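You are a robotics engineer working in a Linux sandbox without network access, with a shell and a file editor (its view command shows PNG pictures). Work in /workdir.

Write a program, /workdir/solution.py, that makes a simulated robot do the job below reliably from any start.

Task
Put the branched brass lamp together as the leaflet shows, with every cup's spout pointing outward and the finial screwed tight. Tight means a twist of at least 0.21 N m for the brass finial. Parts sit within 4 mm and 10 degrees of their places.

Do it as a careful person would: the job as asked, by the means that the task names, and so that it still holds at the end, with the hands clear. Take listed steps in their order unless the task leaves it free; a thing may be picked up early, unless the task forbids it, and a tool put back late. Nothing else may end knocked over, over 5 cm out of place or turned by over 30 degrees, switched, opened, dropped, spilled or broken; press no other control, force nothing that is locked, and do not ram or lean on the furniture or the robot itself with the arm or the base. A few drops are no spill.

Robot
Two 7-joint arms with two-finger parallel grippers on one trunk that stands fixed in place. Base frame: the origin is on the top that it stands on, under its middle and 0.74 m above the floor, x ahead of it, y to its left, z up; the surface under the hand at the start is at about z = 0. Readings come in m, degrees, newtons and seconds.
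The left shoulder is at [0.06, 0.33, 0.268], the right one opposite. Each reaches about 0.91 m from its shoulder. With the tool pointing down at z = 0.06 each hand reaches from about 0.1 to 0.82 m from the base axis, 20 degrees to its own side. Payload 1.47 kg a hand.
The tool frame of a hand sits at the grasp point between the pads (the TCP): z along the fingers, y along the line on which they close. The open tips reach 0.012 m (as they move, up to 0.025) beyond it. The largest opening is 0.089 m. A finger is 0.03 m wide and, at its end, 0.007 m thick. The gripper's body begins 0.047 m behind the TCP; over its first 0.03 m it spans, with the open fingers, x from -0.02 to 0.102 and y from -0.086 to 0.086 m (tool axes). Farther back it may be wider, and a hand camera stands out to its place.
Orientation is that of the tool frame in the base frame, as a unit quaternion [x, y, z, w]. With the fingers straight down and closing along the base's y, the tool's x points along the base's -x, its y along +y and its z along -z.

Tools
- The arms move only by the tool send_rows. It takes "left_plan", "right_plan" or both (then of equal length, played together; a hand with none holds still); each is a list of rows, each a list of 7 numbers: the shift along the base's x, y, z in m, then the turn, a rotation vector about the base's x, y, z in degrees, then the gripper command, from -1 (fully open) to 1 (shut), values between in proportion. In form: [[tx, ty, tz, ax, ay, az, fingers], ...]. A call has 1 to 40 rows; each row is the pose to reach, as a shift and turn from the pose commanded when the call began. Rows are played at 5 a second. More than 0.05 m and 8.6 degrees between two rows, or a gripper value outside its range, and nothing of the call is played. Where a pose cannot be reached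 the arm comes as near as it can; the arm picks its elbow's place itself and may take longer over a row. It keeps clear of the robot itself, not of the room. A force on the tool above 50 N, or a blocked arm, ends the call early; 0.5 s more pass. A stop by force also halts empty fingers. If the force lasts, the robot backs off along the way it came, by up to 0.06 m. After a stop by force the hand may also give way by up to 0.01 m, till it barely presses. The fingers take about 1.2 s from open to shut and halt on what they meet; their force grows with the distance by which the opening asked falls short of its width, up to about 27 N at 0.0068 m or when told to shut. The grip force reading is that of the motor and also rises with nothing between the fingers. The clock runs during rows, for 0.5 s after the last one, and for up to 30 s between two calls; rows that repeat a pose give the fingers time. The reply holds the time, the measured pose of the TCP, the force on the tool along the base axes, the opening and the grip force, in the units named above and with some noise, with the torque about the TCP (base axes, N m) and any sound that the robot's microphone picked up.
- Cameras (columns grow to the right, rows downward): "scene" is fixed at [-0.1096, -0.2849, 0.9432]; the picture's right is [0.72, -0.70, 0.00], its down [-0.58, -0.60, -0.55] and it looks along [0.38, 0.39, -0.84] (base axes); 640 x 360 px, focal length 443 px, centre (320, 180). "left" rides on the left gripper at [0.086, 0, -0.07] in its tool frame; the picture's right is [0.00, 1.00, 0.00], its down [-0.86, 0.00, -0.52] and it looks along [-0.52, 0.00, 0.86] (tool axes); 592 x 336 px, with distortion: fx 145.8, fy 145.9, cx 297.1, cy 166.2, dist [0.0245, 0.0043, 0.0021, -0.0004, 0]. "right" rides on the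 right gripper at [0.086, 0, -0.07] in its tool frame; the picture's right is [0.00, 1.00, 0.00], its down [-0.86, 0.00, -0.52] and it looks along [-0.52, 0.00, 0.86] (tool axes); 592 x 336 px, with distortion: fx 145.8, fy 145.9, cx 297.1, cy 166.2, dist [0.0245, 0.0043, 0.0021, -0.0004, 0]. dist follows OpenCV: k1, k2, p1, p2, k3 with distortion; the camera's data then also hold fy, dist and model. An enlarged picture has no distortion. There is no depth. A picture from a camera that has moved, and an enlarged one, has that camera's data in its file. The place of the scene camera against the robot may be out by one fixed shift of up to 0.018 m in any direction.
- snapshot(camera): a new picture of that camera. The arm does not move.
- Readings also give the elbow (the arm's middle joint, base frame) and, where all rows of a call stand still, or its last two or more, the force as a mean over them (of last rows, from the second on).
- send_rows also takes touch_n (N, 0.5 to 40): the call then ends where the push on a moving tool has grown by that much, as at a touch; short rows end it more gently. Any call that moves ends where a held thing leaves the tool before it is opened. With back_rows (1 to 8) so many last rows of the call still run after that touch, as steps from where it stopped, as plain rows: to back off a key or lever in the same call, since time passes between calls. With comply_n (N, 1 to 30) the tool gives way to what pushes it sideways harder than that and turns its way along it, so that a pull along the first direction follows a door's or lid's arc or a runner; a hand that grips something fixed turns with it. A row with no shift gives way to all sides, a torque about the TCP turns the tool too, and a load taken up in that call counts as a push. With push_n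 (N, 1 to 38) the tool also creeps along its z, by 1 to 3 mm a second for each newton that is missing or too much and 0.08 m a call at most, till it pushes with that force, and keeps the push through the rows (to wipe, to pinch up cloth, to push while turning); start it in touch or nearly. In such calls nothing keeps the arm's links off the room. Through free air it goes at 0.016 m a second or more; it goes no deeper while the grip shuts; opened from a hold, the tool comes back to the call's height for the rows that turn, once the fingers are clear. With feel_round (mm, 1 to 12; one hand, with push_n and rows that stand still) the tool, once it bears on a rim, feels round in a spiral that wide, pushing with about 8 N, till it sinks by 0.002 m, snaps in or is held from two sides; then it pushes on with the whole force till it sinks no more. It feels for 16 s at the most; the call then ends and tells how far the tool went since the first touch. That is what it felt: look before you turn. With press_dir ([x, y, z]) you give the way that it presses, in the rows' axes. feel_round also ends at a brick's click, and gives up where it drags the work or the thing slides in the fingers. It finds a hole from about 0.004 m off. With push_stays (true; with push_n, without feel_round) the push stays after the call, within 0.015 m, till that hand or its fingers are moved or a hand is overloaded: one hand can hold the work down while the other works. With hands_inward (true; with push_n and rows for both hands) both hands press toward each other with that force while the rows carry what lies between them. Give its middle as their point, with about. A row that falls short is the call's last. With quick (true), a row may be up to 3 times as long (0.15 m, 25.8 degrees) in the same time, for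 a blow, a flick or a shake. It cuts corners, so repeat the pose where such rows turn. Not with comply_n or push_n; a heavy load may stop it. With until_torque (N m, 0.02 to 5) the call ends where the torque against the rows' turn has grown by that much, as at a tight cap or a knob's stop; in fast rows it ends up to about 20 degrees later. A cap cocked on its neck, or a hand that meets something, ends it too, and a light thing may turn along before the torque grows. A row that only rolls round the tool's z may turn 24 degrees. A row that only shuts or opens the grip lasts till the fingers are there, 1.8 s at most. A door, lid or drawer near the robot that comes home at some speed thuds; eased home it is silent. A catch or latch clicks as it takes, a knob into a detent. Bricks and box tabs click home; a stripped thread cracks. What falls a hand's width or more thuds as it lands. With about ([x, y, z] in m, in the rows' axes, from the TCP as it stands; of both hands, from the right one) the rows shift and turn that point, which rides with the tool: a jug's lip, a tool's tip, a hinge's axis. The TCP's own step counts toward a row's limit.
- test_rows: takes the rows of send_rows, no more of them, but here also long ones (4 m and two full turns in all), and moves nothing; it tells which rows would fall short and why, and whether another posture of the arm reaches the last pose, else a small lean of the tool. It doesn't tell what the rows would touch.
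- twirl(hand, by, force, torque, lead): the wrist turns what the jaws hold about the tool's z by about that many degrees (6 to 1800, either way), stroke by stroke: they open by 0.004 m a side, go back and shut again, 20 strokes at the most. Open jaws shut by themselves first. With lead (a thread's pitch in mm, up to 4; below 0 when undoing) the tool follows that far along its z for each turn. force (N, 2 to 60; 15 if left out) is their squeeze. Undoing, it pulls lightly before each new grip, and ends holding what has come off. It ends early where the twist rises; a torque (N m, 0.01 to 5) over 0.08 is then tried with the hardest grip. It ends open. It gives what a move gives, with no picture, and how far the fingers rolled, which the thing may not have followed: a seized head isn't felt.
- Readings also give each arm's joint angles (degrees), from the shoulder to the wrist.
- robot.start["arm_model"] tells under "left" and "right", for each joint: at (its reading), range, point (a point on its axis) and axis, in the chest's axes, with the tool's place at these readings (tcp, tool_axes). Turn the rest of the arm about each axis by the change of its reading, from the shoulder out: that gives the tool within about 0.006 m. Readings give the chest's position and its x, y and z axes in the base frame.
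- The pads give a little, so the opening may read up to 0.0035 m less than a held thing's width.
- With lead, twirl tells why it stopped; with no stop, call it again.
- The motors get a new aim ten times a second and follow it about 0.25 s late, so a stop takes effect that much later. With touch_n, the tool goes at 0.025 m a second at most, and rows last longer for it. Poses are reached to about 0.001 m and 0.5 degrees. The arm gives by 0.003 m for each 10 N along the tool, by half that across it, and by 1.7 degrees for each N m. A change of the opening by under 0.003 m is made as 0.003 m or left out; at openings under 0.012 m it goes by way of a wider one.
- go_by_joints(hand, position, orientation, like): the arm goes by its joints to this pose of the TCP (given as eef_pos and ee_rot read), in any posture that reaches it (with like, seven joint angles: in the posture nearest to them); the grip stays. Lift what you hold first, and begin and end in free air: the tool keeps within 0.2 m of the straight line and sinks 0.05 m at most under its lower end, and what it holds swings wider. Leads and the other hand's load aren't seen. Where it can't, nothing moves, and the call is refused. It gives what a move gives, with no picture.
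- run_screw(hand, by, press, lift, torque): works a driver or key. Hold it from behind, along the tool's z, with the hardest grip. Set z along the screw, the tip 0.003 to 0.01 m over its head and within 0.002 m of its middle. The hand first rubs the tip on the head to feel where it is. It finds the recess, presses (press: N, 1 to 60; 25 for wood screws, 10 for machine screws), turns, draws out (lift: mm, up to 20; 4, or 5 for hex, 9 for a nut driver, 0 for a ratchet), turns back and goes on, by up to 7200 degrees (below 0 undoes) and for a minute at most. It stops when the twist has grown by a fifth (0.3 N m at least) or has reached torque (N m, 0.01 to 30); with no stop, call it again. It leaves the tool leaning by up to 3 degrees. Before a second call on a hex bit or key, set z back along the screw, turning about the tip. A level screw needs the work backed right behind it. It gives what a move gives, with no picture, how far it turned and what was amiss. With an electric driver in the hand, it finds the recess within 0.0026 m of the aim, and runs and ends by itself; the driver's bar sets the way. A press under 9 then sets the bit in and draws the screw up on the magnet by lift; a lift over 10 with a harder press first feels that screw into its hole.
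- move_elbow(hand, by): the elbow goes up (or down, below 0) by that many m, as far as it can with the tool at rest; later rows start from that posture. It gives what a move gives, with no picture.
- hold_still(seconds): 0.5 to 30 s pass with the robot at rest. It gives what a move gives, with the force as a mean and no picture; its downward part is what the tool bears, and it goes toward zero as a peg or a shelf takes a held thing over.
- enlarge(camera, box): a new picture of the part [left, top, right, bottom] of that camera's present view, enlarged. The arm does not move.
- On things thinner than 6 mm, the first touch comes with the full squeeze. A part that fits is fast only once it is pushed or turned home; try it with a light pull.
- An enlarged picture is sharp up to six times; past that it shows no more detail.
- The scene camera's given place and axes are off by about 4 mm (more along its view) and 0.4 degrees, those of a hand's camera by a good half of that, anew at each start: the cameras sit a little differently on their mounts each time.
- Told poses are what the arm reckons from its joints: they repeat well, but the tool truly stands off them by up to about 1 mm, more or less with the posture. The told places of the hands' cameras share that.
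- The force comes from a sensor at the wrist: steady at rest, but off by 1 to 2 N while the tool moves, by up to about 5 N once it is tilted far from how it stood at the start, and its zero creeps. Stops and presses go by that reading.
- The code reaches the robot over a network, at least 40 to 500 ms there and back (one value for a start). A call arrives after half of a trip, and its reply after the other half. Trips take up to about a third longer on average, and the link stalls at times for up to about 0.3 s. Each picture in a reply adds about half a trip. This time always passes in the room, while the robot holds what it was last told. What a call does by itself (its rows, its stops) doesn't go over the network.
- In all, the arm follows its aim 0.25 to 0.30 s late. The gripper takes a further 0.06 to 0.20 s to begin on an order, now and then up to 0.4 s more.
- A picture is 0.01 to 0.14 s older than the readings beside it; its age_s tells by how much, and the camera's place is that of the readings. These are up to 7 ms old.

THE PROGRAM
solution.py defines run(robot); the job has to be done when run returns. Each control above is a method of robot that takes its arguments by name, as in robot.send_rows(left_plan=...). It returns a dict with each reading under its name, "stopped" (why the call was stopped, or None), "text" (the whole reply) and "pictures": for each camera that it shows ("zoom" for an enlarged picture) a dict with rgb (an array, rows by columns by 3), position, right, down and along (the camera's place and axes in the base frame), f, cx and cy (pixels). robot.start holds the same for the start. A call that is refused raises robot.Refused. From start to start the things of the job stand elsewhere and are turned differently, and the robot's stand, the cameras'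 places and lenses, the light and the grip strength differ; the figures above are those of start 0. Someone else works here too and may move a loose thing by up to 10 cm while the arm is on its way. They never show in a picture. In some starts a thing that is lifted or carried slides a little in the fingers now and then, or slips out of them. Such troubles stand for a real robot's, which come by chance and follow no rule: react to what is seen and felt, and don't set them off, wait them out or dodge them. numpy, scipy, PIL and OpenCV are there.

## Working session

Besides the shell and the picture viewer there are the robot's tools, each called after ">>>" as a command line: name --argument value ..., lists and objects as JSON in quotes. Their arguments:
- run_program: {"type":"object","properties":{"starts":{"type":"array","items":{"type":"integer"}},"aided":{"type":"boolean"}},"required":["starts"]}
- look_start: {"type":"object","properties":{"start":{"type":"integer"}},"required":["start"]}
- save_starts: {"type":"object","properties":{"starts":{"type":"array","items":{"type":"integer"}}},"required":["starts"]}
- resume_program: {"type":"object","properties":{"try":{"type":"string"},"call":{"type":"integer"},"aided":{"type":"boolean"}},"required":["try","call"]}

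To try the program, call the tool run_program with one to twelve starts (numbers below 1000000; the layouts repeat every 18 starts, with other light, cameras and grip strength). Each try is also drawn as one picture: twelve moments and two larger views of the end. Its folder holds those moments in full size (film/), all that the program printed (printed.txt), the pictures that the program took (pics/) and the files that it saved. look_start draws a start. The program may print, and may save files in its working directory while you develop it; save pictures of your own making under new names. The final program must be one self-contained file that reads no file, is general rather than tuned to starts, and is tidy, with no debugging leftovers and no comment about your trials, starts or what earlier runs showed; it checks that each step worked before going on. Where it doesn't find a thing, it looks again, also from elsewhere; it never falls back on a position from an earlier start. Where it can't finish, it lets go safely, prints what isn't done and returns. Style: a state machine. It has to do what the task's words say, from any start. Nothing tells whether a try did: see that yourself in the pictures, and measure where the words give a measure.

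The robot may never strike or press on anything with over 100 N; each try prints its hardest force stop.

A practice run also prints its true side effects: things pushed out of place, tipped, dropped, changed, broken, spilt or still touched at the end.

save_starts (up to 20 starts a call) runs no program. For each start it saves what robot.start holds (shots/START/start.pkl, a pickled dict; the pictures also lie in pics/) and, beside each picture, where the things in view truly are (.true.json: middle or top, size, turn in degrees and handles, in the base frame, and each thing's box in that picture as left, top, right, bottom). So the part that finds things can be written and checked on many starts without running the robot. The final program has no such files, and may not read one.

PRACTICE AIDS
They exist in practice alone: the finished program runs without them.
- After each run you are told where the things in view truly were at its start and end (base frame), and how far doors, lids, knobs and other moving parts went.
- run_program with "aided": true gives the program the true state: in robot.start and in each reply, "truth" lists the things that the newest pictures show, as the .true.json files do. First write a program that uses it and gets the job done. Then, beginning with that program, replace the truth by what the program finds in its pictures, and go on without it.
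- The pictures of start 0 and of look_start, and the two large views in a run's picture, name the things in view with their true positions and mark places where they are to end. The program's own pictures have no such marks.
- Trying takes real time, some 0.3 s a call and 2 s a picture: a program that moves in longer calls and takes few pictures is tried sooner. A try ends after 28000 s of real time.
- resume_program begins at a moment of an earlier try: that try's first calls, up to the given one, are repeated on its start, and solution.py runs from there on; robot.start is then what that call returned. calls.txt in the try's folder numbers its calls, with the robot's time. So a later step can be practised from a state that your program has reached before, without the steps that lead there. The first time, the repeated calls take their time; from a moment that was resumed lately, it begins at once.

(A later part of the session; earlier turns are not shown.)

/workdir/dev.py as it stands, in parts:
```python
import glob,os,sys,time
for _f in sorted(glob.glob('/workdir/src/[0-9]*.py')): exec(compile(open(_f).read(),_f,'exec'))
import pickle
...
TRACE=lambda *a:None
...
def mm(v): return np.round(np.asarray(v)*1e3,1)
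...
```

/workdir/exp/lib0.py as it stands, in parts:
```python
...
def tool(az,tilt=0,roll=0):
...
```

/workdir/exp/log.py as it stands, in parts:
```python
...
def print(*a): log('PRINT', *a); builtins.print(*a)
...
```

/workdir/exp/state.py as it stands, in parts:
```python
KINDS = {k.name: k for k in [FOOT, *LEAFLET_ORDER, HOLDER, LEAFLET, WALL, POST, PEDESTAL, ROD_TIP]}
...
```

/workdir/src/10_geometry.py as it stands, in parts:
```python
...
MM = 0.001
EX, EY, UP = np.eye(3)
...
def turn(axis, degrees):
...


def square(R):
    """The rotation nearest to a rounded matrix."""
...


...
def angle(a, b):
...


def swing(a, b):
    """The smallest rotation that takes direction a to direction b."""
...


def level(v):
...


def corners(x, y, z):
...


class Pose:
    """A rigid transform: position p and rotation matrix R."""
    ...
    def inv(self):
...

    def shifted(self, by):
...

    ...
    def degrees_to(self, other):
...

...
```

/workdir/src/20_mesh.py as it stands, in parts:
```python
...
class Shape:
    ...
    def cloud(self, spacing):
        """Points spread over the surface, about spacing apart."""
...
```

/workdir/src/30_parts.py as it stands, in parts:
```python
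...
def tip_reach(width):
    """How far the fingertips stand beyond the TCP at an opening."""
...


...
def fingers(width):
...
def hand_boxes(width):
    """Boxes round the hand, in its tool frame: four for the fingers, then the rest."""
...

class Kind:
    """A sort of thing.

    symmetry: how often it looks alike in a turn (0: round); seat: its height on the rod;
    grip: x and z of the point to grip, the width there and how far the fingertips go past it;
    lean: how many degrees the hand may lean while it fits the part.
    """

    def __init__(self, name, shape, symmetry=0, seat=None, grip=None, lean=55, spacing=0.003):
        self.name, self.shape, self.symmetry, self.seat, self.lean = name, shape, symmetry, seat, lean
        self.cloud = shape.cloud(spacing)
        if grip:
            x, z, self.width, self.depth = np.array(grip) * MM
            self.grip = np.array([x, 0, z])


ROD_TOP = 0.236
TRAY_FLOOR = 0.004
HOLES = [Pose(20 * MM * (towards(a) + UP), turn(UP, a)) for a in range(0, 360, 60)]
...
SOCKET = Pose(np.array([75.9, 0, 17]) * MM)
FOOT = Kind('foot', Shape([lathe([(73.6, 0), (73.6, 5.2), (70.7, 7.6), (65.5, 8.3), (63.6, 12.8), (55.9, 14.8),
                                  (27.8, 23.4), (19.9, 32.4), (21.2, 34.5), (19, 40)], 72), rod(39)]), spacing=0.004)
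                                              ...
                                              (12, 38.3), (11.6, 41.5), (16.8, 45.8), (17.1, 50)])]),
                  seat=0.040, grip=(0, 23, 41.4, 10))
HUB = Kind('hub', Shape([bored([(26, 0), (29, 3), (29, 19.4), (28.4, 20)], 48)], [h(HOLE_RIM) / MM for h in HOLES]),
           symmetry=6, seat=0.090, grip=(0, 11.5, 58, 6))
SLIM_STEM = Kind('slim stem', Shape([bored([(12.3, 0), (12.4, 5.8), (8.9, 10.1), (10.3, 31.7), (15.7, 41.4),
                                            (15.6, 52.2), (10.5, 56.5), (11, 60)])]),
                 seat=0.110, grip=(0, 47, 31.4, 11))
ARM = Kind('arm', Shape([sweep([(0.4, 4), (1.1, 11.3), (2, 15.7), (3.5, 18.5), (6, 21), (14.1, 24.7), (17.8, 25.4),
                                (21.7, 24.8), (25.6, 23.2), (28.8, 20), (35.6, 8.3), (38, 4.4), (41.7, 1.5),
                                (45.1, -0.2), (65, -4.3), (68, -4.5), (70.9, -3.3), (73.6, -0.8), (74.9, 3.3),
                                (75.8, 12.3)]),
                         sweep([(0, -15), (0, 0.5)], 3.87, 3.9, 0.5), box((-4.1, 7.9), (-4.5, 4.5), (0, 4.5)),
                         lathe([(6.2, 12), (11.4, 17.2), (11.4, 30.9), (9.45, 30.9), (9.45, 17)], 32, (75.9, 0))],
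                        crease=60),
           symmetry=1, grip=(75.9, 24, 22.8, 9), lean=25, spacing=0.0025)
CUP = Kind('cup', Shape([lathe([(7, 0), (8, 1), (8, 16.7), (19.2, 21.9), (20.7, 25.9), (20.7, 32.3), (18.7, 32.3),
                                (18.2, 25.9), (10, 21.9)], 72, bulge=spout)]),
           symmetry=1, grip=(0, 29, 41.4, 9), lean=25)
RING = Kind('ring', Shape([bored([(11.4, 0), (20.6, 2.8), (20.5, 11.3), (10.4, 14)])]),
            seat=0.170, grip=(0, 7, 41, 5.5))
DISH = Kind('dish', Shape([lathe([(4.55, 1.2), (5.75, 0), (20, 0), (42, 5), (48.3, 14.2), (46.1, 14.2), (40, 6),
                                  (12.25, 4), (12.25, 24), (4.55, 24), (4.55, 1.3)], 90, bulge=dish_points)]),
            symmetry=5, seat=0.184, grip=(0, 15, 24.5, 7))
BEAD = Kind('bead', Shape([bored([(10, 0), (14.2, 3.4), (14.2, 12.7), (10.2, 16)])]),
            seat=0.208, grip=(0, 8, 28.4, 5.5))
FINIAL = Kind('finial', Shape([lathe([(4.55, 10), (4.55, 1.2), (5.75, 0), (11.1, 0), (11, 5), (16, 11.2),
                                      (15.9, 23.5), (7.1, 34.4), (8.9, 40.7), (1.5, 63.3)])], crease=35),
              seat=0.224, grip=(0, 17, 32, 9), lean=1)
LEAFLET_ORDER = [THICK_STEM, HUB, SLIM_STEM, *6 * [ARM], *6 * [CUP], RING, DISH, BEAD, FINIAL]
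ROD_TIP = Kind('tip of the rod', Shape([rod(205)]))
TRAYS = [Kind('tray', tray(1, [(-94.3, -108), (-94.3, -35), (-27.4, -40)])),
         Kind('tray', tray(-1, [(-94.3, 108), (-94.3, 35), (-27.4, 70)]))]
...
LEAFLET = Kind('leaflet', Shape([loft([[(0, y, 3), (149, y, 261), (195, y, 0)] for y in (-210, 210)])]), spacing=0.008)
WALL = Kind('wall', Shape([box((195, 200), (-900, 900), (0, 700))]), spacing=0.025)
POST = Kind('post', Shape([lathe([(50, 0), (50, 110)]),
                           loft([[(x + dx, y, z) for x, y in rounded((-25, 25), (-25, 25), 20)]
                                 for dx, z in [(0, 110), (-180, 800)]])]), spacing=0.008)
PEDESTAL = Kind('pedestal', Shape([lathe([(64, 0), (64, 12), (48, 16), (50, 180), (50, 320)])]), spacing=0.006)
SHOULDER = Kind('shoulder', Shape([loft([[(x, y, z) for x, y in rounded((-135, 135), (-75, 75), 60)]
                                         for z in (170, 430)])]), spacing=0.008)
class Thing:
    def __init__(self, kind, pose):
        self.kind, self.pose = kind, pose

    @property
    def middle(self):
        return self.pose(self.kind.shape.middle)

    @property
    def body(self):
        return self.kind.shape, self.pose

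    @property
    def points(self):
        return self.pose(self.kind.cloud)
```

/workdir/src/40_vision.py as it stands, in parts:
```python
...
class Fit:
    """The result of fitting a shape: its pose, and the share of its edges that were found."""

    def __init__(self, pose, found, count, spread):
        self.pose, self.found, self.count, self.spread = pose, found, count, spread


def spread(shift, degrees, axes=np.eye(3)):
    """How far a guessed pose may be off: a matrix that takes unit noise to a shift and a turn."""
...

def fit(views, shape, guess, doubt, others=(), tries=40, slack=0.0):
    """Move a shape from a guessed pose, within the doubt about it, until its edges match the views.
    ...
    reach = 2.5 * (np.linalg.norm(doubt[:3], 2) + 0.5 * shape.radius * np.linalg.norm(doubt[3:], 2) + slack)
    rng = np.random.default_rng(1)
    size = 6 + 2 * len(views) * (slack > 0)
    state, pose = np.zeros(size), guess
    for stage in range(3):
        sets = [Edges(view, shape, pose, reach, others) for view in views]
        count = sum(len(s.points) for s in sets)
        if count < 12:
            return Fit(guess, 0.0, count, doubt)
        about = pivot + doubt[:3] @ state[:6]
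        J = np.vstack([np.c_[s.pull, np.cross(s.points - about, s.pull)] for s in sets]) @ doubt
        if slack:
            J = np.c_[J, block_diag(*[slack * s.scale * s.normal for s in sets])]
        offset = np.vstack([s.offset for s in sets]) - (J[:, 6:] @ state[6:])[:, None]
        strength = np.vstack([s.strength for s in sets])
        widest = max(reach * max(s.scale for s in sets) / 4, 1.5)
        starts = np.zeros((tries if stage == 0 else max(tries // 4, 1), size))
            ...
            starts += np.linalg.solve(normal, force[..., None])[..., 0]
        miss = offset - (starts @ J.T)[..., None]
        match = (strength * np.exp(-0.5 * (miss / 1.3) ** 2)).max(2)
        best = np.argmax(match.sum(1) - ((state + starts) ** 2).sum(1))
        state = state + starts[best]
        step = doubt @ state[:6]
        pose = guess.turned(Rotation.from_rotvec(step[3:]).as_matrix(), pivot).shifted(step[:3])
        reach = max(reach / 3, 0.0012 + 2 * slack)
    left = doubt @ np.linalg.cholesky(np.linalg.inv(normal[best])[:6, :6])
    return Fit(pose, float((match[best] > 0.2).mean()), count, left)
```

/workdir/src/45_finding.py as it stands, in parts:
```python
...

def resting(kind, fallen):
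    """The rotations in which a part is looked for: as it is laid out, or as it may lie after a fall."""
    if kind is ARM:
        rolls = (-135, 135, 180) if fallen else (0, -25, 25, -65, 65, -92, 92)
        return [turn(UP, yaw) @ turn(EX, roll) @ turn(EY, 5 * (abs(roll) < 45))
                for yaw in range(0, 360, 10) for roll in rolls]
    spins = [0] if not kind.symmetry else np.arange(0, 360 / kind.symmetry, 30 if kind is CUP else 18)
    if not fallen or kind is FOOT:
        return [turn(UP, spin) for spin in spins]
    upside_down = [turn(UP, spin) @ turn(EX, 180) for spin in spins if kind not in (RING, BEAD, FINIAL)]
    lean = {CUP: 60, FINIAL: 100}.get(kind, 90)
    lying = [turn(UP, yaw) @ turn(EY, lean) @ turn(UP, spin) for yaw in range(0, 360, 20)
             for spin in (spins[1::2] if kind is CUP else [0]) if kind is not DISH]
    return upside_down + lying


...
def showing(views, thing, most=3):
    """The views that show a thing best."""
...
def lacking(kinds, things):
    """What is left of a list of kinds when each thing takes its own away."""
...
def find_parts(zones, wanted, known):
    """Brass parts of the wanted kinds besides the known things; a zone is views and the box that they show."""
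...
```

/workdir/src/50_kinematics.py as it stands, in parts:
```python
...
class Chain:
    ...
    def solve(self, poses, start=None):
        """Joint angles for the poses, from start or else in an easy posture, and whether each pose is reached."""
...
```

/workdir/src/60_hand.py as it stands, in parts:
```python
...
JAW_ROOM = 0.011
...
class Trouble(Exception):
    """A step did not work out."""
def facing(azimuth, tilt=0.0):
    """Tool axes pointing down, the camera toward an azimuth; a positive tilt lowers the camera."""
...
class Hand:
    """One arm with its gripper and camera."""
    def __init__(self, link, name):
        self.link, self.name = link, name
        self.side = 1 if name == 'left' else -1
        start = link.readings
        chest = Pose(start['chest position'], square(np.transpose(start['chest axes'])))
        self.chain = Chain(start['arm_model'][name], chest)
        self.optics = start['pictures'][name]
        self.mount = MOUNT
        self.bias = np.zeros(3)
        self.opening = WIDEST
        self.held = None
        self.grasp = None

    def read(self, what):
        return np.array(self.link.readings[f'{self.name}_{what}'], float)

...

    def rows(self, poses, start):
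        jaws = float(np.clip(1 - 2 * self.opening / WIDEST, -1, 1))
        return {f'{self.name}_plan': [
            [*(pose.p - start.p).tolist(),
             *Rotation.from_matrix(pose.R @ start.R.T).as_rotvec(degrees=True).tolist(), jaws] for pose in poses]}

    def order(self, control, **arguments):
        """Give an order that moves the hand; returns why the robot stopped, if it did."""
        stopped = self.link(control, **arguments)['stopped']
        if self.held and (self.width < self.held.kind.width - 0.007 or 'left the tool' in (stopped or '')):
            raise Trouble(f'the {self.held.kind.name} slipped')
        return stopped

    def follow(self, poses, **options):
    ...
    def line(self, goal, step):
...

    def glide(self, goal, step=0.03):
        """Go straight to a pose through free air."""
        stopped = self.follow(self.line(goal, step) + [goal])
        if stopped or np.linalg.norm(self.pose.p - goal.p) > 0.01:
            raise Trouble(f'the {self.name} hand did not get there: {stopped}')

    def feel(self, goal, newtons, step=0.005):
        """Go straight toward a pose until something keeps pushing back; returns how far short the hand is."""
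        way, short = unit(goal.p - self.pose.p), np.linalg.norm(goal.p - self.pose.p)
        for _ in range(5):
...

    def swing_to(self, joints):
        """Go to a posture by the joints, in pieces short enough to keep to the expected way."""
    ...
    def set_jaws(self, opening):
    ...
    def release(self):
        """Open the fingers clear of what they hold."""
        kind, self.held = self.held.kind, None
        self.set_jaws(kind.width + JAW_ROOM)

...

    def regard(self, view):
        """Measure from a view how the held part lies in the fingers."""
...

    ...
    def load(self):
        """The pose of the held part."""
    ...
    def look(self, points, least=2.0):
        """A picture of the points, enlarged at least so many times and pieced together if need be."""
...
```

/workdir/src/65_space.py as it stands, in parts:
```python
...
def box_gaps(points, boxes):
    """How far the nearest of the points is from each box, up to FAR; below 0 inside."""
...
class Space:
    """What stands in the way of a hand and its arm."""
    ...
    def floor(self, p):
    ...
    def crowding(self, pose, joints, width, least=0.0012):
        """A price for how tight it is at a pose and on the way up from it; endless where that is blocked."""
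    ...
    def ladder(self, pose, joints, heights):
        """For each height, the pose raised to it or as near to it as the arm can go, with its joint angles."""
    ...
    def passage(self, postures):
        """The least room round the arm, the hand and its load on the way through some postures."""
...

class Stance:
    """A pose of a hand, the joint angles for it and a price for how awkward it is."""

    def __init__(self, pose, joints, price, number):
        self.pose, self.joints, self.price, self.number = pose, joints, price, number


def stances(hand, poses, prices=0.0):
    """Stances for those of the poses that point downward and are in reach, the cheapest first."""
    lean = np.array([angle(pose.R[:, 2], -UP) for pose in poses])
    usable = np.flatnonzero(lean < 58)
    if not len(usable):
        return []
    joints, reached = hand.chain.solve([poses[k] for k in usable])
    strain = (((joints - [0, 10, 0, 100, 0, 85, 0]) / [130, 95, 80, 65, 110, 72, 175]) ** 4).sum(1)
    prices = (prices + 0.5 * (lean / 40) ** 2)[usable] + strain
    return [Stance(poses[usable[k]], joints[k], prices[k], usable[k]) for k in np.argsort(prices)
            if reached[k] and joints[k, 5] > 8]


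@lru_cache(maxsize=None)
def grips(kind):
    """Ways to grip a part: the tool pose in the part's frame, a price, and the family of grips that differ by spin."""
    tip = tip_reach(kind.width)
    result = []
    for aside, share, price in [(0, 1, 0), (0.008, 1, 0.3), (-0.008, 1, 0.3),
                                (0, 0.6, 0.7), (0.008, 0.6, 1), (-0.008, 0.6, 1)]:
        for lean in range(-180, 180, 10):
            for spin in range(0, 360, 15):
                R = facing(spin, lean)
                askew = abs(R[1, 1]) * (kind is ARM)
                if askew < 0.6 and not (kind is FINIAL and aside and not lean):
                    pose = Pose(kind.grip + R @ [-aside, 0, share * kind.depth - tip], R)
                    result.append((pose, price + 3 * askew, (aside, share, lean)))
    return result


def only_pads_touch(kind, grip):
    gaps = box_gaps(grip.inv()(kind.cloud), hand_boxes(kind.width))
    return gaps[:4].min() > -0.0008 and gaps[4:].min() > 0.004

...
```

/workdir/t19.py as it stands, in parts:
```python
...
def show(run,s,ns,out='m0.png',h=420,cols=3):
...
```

View /workdir/m0.png

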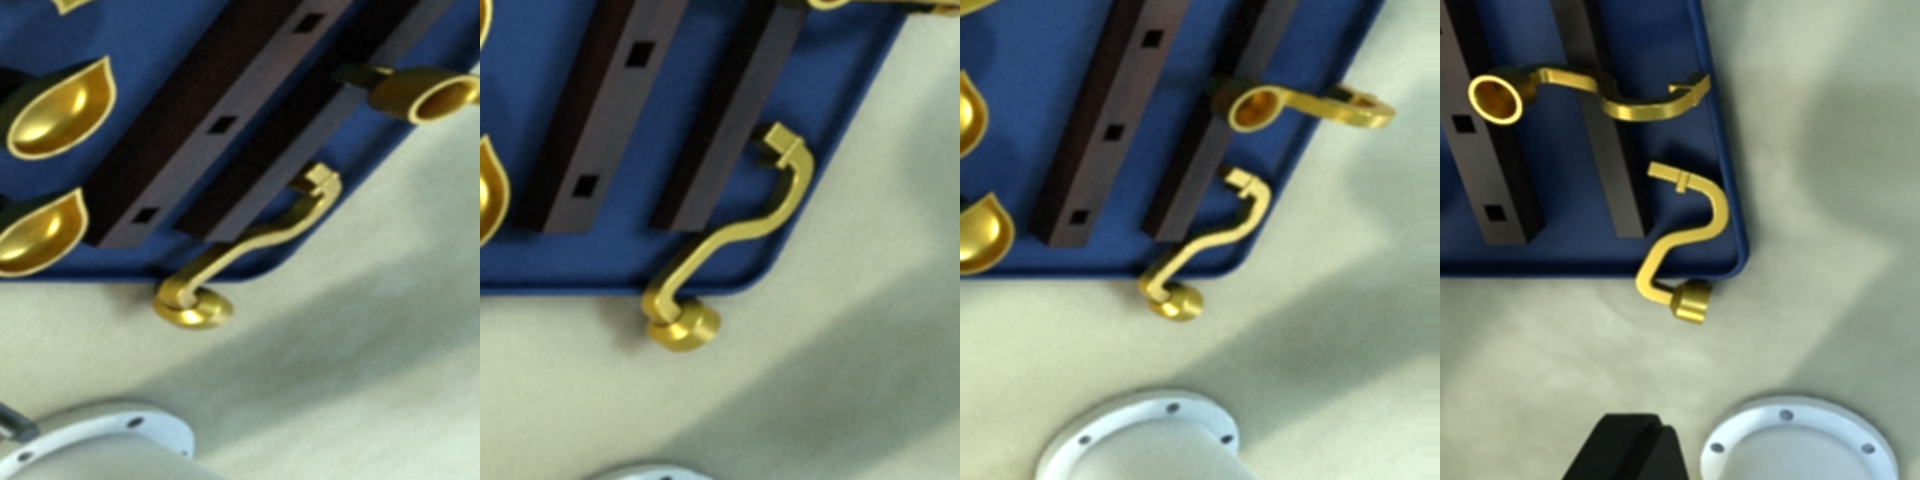

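```bash
cd /workdir && cp -r src src_013 && python3 - <<'E'
p='src/30_parts.py'; s=open(p).read()
a=s.index('class Kind:'); b=s.index('ROD_TOP =')
s=s[:a]+'''class Hold:
    """Where a part can be gripped: a point (x, z), the width there and how far the fingertips go past it.

    The part is round about its z there, unless across gives the direction in which the fingers have to close.
    spins are the turns of the hand about that z, each with a price.
    """

    def __init__(self, x, z, width, depth, across=EY, spins=None):
        self.point, self.width, self.depth = np.array([x, 0, z]) * MM, width * MM, depth * MM
        self.axes = swing(EY, across)
        self.spins = spins or dict.fromkeys(range(0, 360, 15), 0)


class Kind:
    """A sort of thing.

    symmetry: how often it looks alike in a turn (0: round); seat: its height on the rod;
    lean: how many degrees the hand may lean while it fits the part.
    """

    def __init__(self, name, shape, symmetry=0, seat=None, holds=(), lean=55, spacing=0.003):
        self.name, self.shape, self.symmetry = name, shape, symmetry
        self.seat, self.holds, self.lean = seat, holds, lean
        self.cloud = shape.cloud(spacing)


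'''+s[b:]
for old,new in [('grip=(0, 23, 41.4, 10)','holds=[Hold(0, 23, 41.4, 10)]'),('grip=(0, 11.5, 58, 6)','holds=[Hold(0, 11.5, 58, 6)]'),
 ('grip=(0, 47, 31.4, 11)','holds=[Hold(0, 47, 31.4, 11)]'),('grip=(0, 29, 41.4, 9)','holds=[Hold(0, 29, 41.4, 9)]'),
 ('grip=(0, 7, 41, 5.5)','holds=[Hold(0, 7, 41, 5.5)]'),('grip=(0, 15, 24.5, 7)','holds=[Hold(0, 15, 24.5, 7)]'),
 ('grip=(0, 8, 28.4, 5.5)','holds=[Hold(0, 8, 28.4, 5.5)]'),('grip=(0, 17, 32, 9)','holds=[Hold(0, 17, 32, 9)]'),
 ('''           symmetry=1, grip=(75.9, 24, 22.8, 9), lean=25, spacing=0.0025)''',
  '''           symmetry=1, lean=25, spacing=0.0025,
           holds=[Hold(75.9, 24, 22.8, 9, spins={side + off: abs(off) / 20 for side in (90, 270)
                                                 for off in range(-30, 31, 15)}),
                  Hold(30, 17, 7.7, 10, spins={0: 4, 180: 4}),
                  Hold(72, 11.2, 39.4, 3, across=UP, spins={0: 4, 180: 4})])''')]:
    assert old in s,old
    s=s.replace(old,new)
open(p,'w').write(s)

p='src/45_finding.py'; s=open(p).read()
s=s.replace('''def resting(kind, fallen):''','''def spins(kind):
    """The turns about its z at which a part is looked for."""
    return np.arange(0, 360 / kind.symmetry, 30 if kind is CUP else 18) if kind.symmetry else [0]


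def resting(kind, fallen):''')
s=s.replace('''    spins = [0] if not kind.symmetry else np.arange(0, 360 / kind.symmetry, 30 if kind is CUP else 18)
''','')
s=s.replace("for spin in spins]","for spin in spins(kind)]").replace("for spin in spins if kind","for spin in spins(kind) if kind").replace("(spins[1::2] if","(spins(kind)[1::2] if")
open(p,'w').write(s)

p='src/60_hand.py'; s=open(p).read()
s=s.replace('''        self.held = None
        self.grasp = None
''','''        self.held = None
        self.hold = None
        self.grasp = None
        self.failed = []
''')
s=s.replace('''        if self.held and (self.width < self.held.kind.width - 0.007 or 'left the tool' in (stopped or '')):
            raise Trouble(f'the {self.held.kind.name} slipped')
        return stopped
''','''        if self.held and (self.empty or 'left the tool' in (stopped or '')):
            raise Trouble(f'the {self.held.kind.name} slipped')
        return stopped
''')
s=s.replace('''    def rows(self, poses, start):''','''    @property
    def empty(self):
        return self.width < 0.003

    def rows(self, poses, start):''')
s=s.replace('''        kind, self.held = self.held.kind, None
        self.set_jaws(kind.width + JAW_ROOM)''','''        self.held = None
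        self.set_jaws(self.hold.width + JAW_ROOM)''')
a=s.index('    def regard(self, view):'); b=s.index('    @property\n    def load')
s=s[:a]+'''    def match(self, view, guess, slide, degrees, tries):
        """Fit the held part to a view; it may have slid and turned only as the pads allow."""
        across, along, view.load = view.tool.R[:, 1], guess.R @ self.hold.axes[:, 2], []
        axes = square(np.c_[np.cross(across, along), across, along])
        return fit([view], self.held.kind.shape, guess, spread([slide, 0.0005, slide], [0.7, degrees, degrees], axes),
                   tries=tries)

    def regard(self, view):
        """Measure from a view how the held part lies in the fingers."""
        for slide, degrees, tries in [(0.002, 3, 40), (0.006, 12, 150)]:
            result = self.match(view, view.tool * self.grasp, slide, degrees, tries)
            TRACE('regard', self, view, result)
            if result.found > 0.65:
                self.grasp = view.tool.inv() * result.pose
                view.load = [(self.held.kind.shape, result.pose)]
                return
        raise Trouble(f'the {self.held.kind.name} is not seen in the fingers')

    def find_load(self):
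        """Make out the held part anew, however it has swivelled; returns whether it is seen."""
        view, part = self.look(self.pose(corners((-0.06, 0.06), (-0.1, 0.1), (-0.02, 0.09))), 2.5), self.load
        pivot, kind = part(self.hold.point), self.held.kind
        guesses = [part.turned(turn(view.tool.R[:, 1], lean) @ turn(part.R[:, 2], spin), pivot)
                   for lean in (0, -20, 20, -45, 45) for spin in (spins(kind) if self.hold is kind.holds[0] else [0])]
        result = max((self.match(view, guess, 0.004, 7, 30) for guess in guesses), key=lambda fit: fit.merit)
        TRACE('regard', self, view, result)
        if result.found > 0.65:
            self.grasp = view.tool.inv() * result.pose
        return result.found > 0.65

'''+s[b:]
s=s.rstrip('\n')+'\n\n\n'
open(p,'w').write(s)

p='src/40_vision.py'; s=open(p).read()
s=s.replace('''    """The result of fitting a shape: its pose, and the share of its edges that were found."""

    def __init__(self, pose, found, count, spread):
        self.pose, self.found, self.count, self.spread = pose, found, count, spread
''','''    """The result of fitting a shape: its pose, the share of its edges that were found and how many should show."""

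    def __init__(self, pose, found, count):
        self.pose, self.found, self.count = pose, found, count
        self.merit = count * (found - 0.7)
''')
s=s.replace("return Fit(guess, 0.0, count, doubt)","return Fit(guess, 0.0, count)")
s=s.replace('''    left = doubt @ np.linalg.cholesky(np.linalg.inv(normal[best])[:6, :6])
    return Fit(pose, float((match[best] > 0.2).mean()), count, left)''','''    return Fit(pose, float((match[best] > 0.2).mean()), count)''')
open(p,'w').write(s)

p='src/65_space.py'; s=open(p).read()
a=s.index('class Stance:')
s=s[:a]+'''class Stance:
    """A pose of a hand, the joint angles for it and a price for how awkward it is."""

    def __init__(self, pose, joints, price, number):
        self.pose, self.joints, self.price, self.number = pose, joints, price, number
        self.hold = None


def stances(hand, poses, prices=0.0):
    """Stances for those of the poses that point downward and are in reach, the cheapest first."""
    if not poses:
        return []
    p, R = np.array([pose.p for pose in poses]), np.array([pose.R for pose in poses])
    lean = np.degrees(np.arccos(np.clip(-R[:, 2, 2], -1, 1)))
    usable = np.flatnonzero(lean < 58)
    if not len(usable):
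        return []
    prices = prices + 0.5 * (lean / 40) ** 2
    for pose in hand.failed:
        prices = prices + 2 * (np.linalg.norm(p - pose.p, axis=1) < 0.03) * ((R * pose.R).sum((1, 2)) > 2.8)
    joints, reached = hand.chain.solve([poses[k] for k in usable])
    prices = prices[usable] + (((joints - [0, 10, 0, 100, 0, 85, 0]) / [130, 95, 80, 65, 110, 72, 175]) ** 4).sum(1)
    return [Stance(poses[usable[k]], joints[k], prices[k], usable[k]) for k in np.argsort(prices)
            if reached[k] and joints[k, 5] > 8]


class Grip:
    """A pose of the tool in the frame of a part. Grips of one family differ only by their spin."""

    def __init__(self, hold, aside, share, lean, spin):
        R = hold.axes @ facing(spin, lean)
        self.pose = Pose(hold.point + R @ [-aside, 0, share * hold.depth - tip_reach(hold.width)], R)
        self.hold, self.family = hold, (aside, share, lean)
        self.lean = angle(R[:, 2], -UP)
        self.price = hold.spins[spin] + 0.3 * bool(aside) + 0.7 * (share < 1)


@lru_cache(maxsize=None)
def grips(kind):
    """The ways to grip a part; a finial that is gripped from straight above has to lie on the tool's axis."""
    return [Grip(hold, aside, share, lean, spin) for hold in kind.holds for aside in (0, 0.008, -0.008)
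            for share in (1, 0.6) for lean in range(-180, 180, 10) for spin in hold.spins
            if not (kind is FINIAL and aside and not lean)]


@lru_cache(maxsize=None)
def only_pads_touch(kind, grip):
    gaps = box_gaps(grip.pose.inv()(kind.cloud), hand_boxes(grip.hold.width))
    return gaps[:4].min() > -0.0008 and gaps[4:].min() > 0.004


def plan_placing(space, hold, grasp, places, lean, bound=np.inf, least=0.0012):
    """The best stance in which a part held so is at one of the places, or None."""
    best = None
    if angle(grasp.R[:, 2], -UP) <= lean:
        for stance in stances(space.hand, [place * grasp.inv() for place in places]):
            if stance.price >= bound:
                break
            stance.price += space.crowding(stance.pose, stance.joints, hold.width + JAW_ROOM, least)
            if stance.price < bound:
                best, bound = stance, stance.price
    return best


def plan_picking(before, after, thing, places, lean, bound):
    """The best stance in which to take a thing so that it can be put at one of the places, or None."""
    kind, best, tried = thing.kind, None, {}
    choices = [grip for grip in grips(kind) if grip.lean <= lean and places]
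    for stance in stances(before.hand, [thing.pose * grip.pose for grip in choices],
                          np.array([grip.price for grip in choices])):
        grip = choices[stance.number]
        key = grip.family if kind.seat else grip
        if stance.price >= bound:
            break
        if (key in tried and tried[key] is None) or not only_pads_touch(kind, grip):
            continue
        stance.price += before.crowding(stance.pose, stance.joints, grip.hold.width + JAW_ROOM)
        if stance.price < bound and key not in tried:
            tried[key] = plan_placing(after, grip.hold, grip.pose.inv(), places, lean,
                                      bound - stance.price * (not kind.seat))
        if tried.get(key) and stance.price + tried[key].price < bound:
            stance.price += tried[key].price
            stance.hold, best, bound = grip.hold, stance, stance.price
    return best


def open_to_slanted_grip(space, kind, places):
    """Some of the places at which a lying part can be gripped at a slant, from where it can be stood upright."""
    slanted = [grip for grip in grips(kind) if grip.price <= 1 and 35 < grip.lean < 55]
    pairs = [(place, grip) for place in places for grip in slanted
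             if abs(place.R[2] @ grip.pose.R[:, 1]) < 0.1 and only_pads_touch(kind, grip)]
    good = []
    for stance in stances(space.hand, [place * grip.pose for place, grip in pairs]):
        place, grip = pairs[stance.number]
        if len(good) < 16 and stance.price < 3 and place not in good:
            if space.crowding(stance.pose, stance.joints, grip.hold.width + JAW_ROOM) < 4:
                good.append(place)
    return good


'''
open(p,'w').write(s)
E
cat > src/70_table.py <<'E'
# ---------------------------------------------------------------- what is known of the table

class Table:
    """The things on the table; the foot and the parts that are fitted to it make up the lamp."""

    def __init__(self, shoulders):
        self.things = [Thing(POST, Pose())] + [Thing(PEDESTAL, Pose(level(p))) for p in shoulders]
        self.lamp = []

    def of(self, *kinds):
        return [thing for thing in self.things if thing.kind in kinds]

    def loose(self, *kinds):
        return [thing for thing in self.of(*kinds) if thing not in self.lamp]

    def fitted(self, *kinds):
        return [thing for thing in self.lamp if thing.kind in kinds]

    def forget(self, thing):
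        self.things.remove(thing)
        self.lamp = [part for part in self.lamp if part is not thing]

    @property
    def foot(self):
        return self.lamp[0]

    def seats(self, kind):
        """The poses in the lamp that are meant for a kind of part."""
        if kind is ARM:
            return [hub.pose * hole for hub in self.fitted(HUB) for hole in HOLES]
        if kind is CUP:
            return [arm.pose * SOCKET for arm in self.fitted(ARM)]
        return [Pose(level(self.foot.pose.p) + kind.seat * UP)]

    def places(self, kind):
        """The seats that are still open; a part on the rod may be turned in any way."""
        if kind.seat:
            return [Pose(self.seats(kind)[0].p, turn(UP, spin)) for spin in range(0, 360, 15)]
        return [seat for seat in self.seats(kind)
                if all(np.linalg.norm(thing.pose.p - seat.p) > 0.01 for thing in self.fitted(kind))]

    def sits_right(self, kind, pose):
        return any(np.linalg.norm(level(pose.p - seat.p)) < 0.005 and abs(pose.p[2] - seat.p[2]) < 0.003
                   and (pose.tilt if kind.seat else pose.degrees_to(seat)) < 7.5 for seat in self.seats(kind))

    def covered(self, thing):
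        """Whether a loose part lies on top of a thing."""
        points = thing.points
        plan = cKDTree(points[:, :2])
        for other in self.loose(*LEAFLET_ORDER):
            apart, nearest = plan.query(other.points[:, :2])
            over = apart < 0.0015
            if other is not thing and over.sum() > 3 and np.median(other.points[over, 2] - points[nearest[over], 2]) > 0:
                return True
        return False

    def neighbours(self, things):
        """The loose parts that lie close to some things, the closest first."""
        tree = cKDTree(np.vstack([thing.points for thing in things]))
        gaps = {other: tree.query(other.points)[0].min() for other in self.loose(*LEAFLET_ORDER) if other not in things}
        return sorted((other for other in gaps if gaps[other] < 0.04), key=gaps.get)

    def measure(self, views, thing, doubt):
        """Fit a thing to views in which the other things may hide it."""
        others = [other.body for other in self.things if other is not thing and other.kind not in (WALL, FOOT)]
        others += [foot.body for foot in self.of(FOOT) if thing.kind not in (FOOT, ROD_TIP)]
        result = fit(views, thing.kind.shape, thing.pose, doubt, others, slack=0.001 * (len(views) > 1))
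        TRACE('measure', thing, views, result)
        return result

    def refit(self, views, thing):
        """Correct the pose of a thing from views; returns whether it is still about there."""
        upright = thing.pose.tilt < 3 and thing.kind is not ARM
        doubt = spread([0.003, 0.003, 0.0007], [0.3, 0.3, 3]) if upright else spread([0.003, 0.003, 0.0015], 3)
        result = self.measure(views, thing, doubt)
        if result.found <= 0.62:
            result = self.measure(views, thing, spread([0.004, 0.004, 0.003], 8))
        if result.found > 0.62:
            thing.pose = result.pose
        return result.found > 0.62

    def move_lamp(self, to):
        shift = level(to - self.foot.pose.p)
        for thing in self.lamp:
            thing.pose = thing.pose.shifted(shift)

    def move_hub(self, pose):
        """Give the hub a new pose; its arms and cups go with it."""
        change = pose * self.fitted(HUB)[0].pose.inv()
        for thing in self.fitted(HUB, ARM, CUP):
            thing.pose = change * thing.pose

    def follow_lamp(self, zones, views):
        """Find where the lamp stands and how its hub is turned; returns whether it was found."""
        found = find_parts(zones, [FOOT], self.loose(LEAFLET, *LEAFLET_ORDER))
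        if not found:
            return False
        if not self.lamp:
            self.lamp = [Thing(FOOT, Pose())]
            self.things.append(self.foot)
        self.move_lamp(found[0].pose.p)
        for hub in self.fitted(HUB):
            start, doubt = hub.pose, spread(0.002, [0.3, 0.3, 2])

            def turn_hub(spin):
                self.move_hub(Pose(start.p, turn(UP, spin) @ start.R))
                return np.mean([self.measure(showing(views, part), part, doubt).found for part in self.fitted(HUB, ARM)])

            if turn_hub(0) < 0.8:
                turn_hub(max(range(-30, 30, 5), key=turn_hub))
        return True

    def check_lamp(self, views):
        """Strike off the fitted parts that are gone or askew, and take on those that have fallen into their places."""
        for thing in self.lamp[1:]:
            result = self.measure(showing(views, thing), thing, spread(0.002, [1, 1, 4]))
            askew = thing.kind is CUP and not self.sits_right(CUP, Pose(thing.pose.p, result.pose.R))
            if result.count > 60 and (result.found < 0.45 or askew):
                self.forget(thing)
        for kind in dict.fromkeys(LEAFLET_ORDER):
            for seat in self.places(kind)[:1 if kind.seat else 6]:
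                if kind in lacking(LEAFLET_ORDER, self.things):
                    self.look_in_seat(views, kind, seat)
            if kind in lacking(LEAFLET_ORDER, self.lamp):
                break

    def look_in_seat(self, views, kind, seat):
        trials = [Thing(kind, seat * Pose(R=turn(UP, spin))) for spin in ([0] if kind is ARM else spins(kind))]
        doubt = spread(0.002, [1, 1, 3 if kind is ARM else 8])
        best = max((self.measure(showing(views, trial), trial, doubt) for trial in trials), key=lambda fit: fit.merit)
        if best.found > 0.75:
            thing = Thing(kind, Pose(seat.p, best.pose.R))
            self.things.append(thing)
            if self.sits_right(kind, thing.pose):
                self.lamp.append(thing)

    def spots(self, space, thing, R):
        """Poses at which a part, turned so or about the vertical from that, has free floor near where it is now."""
        edges = np.vstack([flat.points for flat in self.of(FOOT, *TRAYS)])
        low, high = edges.min(0), edges.max(0)
        grid = corners(np.arange(low[0] - 0.08, high[0], 0.01), np.arange(low[1], high[1], 0.01), [0])
        room = cKDTree(level(space.points[space.points[:, 2] < 0.1])).query(grid)[0]
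        merit = np.minimum(room, 0.06) - 0.03 * np.linalg.norm(level(grid - thing.middle), axis=1)
        merit[room < 0.03] = -1
        for other in self.of(FOOT, POST, PEDESTAL):
            merit[np.linalg.norm(level(grid - other.pose.p), axis=1) < (0.24 if other.kind is PEDESTAL else 0.18)] = -1
        centre = level(R @ thing.kind.shape.middle) + (thing.kind.cloud @ R[2]).min() * UP
        poses = []
        while merit.max() > 0 and len(poses) < 120:
            spot = grid[merit.argmax()]
            spot = spot + space.floor(spot) * UP
            merit[np.linalg.norm(level(grid - spot), axis=1) < 0.05] = -1
            turned = [Pose(spot - centre, R).turned(turn(UP, spin), spot) for spin in range(0, 360, 30)]
            poses += [pose for pose in turned if space.tree.query(pose(thing.kind.cloud[::5]))[0].min() > 0.02]
        return poses


E
cat > src/75_arms.py <<'E'
class Arms:
    """Both hands. One works at a time, while the other waits at its side."""

    def __init__(self, link):
        self.hands = [Hand(link, name) for name in ('left', 'right')]
        self.table = Table([hand.chain.point[0] for hand in self.hands])
        self.rest = {hand: stances(hand, [Pose([0.12, 0.86 * hand.side, 0.38], facing(85 * hand.side))])[0]
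                     for hand in self.hands}

    def other(self, hand):
        return self.hands[hand is self.hands[0]]

    def space(self, hand, without=None):
        other = self.other(hand)
        shoulder, balls = other.chain.point[0], other.balls(self.rest[other].joints)[0]
        things = [thing for thing in self.table.things if thing is not without]
        return Space(hand, things + [Thing(SHOULDER, Pose(level(shoulder)))],
                     np.vstack([np.linspace(shoulder, balls[0], 5), balls]))

    def route(self, hand, goal, joints, rise):
        """A pose above the hand, postures and a pose above the goal: no higher than is needed for plenty of room."""
        start, space = hand.pose, self.space(hand)
        heights = max(start.p[2], goal.p[2]) + 0.03 * np.arange(-12, 12)
        most, best = 0.002, None
        for z, (top, first), (over, last) in zip(heights, space.ladder(start, hand.joints, heights * rise),
                                                 space.ladder(goal, joints, heights)):
            drawn_in = np.r_[(first[0] + last[0]) / 2, -25, 0, 110, 0, 95, (first[6] + last[6]) / 2]
            for postures in ([last], [drawn_in, last]):
                if heights[12] <= z <= 0.5 and most <= 0.024:
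                    room = space.passage([first, *postures])
                    if room > most + 0.001:
                        most, best = room, (top, postures, over)
        if not best:
            raise Trouble(f'there is no free way for the {hand.name} hand')
        return best

    def travel(self, hand, goal, like=None):
        """Up, across by the joints and down to a pose."""
        joints, reached = hand.chain.solve([goal], None if like is None else [like])
        if not reached[0]:
            raise Trouble(f'the {hand.name} hand cannot reach its goal')
        top, postures, over = self.route(hand, goal, joints[0], True)
        if top.p[2] > hand.pose.p[2] + 0.003 and not hand.approach(top):
            top, postures, over = self.route(hand, goal, joints[0], False)
        for posture in postures:
            hand.swing_to(posture)
        if over.p[2] > goal.p[2] + 0.003:
            hand.glide(goal)

    def park(self, hand):
        if np.abs(hand.joints - self.rest[hand].joints).max() > 10:
            self.travel(hand, self.rest[hand].pose)

    def send(self, hand, goal, like=None):
        self.park(self.other(hand))
        self.travel(hand, goal, like)

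    def photograph(self, hand, places, box):
        """Views of a box on the table from some places, with the lower part of that box: a zone."""
        views = []
        for place in places:
            self.send(hand, Pose(place, facing(0)))
            views.append(hand.look(corners(*box), 3.3))
        low, high = np.transpose(box)
        return views, low, np.minimum(high, [np.inf, np.inf, 0.07])

    def photograph_half(self, hand, round_number):
        """A hand's half of the table, from other places and farther out in each round."""
        dx, dy, z, wide = [(0, 0, 0.38, 0.72), (0.06, -0.15, 0.38, 0.8), (0.03, 0.1, 0.42, 0.85)][round_number % 3]
        places = [(x + dx, (y + dy) * hand.side, z)
                  for x, y in [(0.414, 0.5), (0.214, 0.5), (0.214, 0.14), (0.414, 0.14)]]
        return self.photograph(hand, places, [(0.02, 0.68), sorted((-0.12 * hand.side, wide * hand.side)), (0, 0.07)])

    def photograph_lamp(self, hand):
        x, y, _ = self.table.foot.pose.p
        places = [(np.clip(x + dx, 0.2, 0.44), y + dy * hand.side, 0.38)
                  for dx, dy in [(0.09, 0.15), (-0.1, 0.08), (-0.1, -0.08), (0.09, -0.15)]]
        return self.photograph(hand, places, [(x - 0.19, x + 0.19), (y - 0.19, y + 0.19), (0, 0.15)])


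E
python3 - <<'E'
p='/workdir/src/60_hand.py'; s=open(p).read()
a=s.index('    def glide('); b=s.index('    def feel(')
s=s[:a]+'''    def approach(self, goal, step=0.03):
        """Go straight toward a pose through free air; returns whether the arm could reach it."""
        stopped = self.follow(self.line(goal, step) + [goal])
        if stopped:
            raise Trouble(f'the {self.name} arm was stopped: {stopped}')
        return np.linalg.norm(self.pose.p - goal.p) < 0.01

    def glide(self, goal, step=0.03):
        if not self.approach(goal, step):
            raise Trouble(f'the {self.name} hand fell short of its goal')

'''+s[b:]
open(p,'w').write(s)
E
grep -n 'hub\|move' runs/013_start9/log.txt | grep 'fit hub' | tail -3 | cut -c1-200; python3 - <<'E'
exec(open('/workdir/dev.py').read().replace("'/workdir/src/[0-9]*.py'","'/workdir/src/[0-7]*.py'"))
st=pickle.load(open('/workdir/runs/013_start9/states.pkl','rb'))[-1][1]
for k,p in st['every']:
    if k in('arm','cup','hub','foot'): print(k,mm(Pose(*p)(KINDS[k].shape.middle)),round(Pose(*p).yaw,1))
E
```

```text
163: 434.5 #351    fit hub [52, 53] found 0.94 n 249 [327.5  71.2  98.1] moved [ 0.1  0.6 -0.7] [-0.1  0.  -0.1]
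181: 478.4 #383    fit hub [58] found 0.96 n 102 [327.3  69.7  98.9] moved [-0.  -1.9  0.8] [0.  0.  0.2]
183: 480.1 #386    fit hub [58, 59] found 0.97 n 228 [327.3  69.5  98.7] moved [ 0.  -0.2 -0.2] [-0.   0.   0.3]
foot [326.9  71.2 118.7] 0.0
hub [327.7  69.8  98.7] 149.9
arm [381.1 101.5 116. ] 29.3
arm [327.5   9.1 116.4] -90.7
arm [382.6  38.6 117.5] -30.5
arm [327.5 133.  116.5] 89.4
arm [272.5  39.9 116.5] -150.3
arm [273.6 101.9 116.7] 149.6
cup [418.  122.1 138.9] 29.7
cup [417.8  17.6 139.6] -33.1
cup [327.7 174.9 137.8] 91.3
cup [326.2 -32.9 137.8] -90.7
cup [237.3  19.1 138.9] -148.2
cup [238.5 122.9 139.1] 152.3
```

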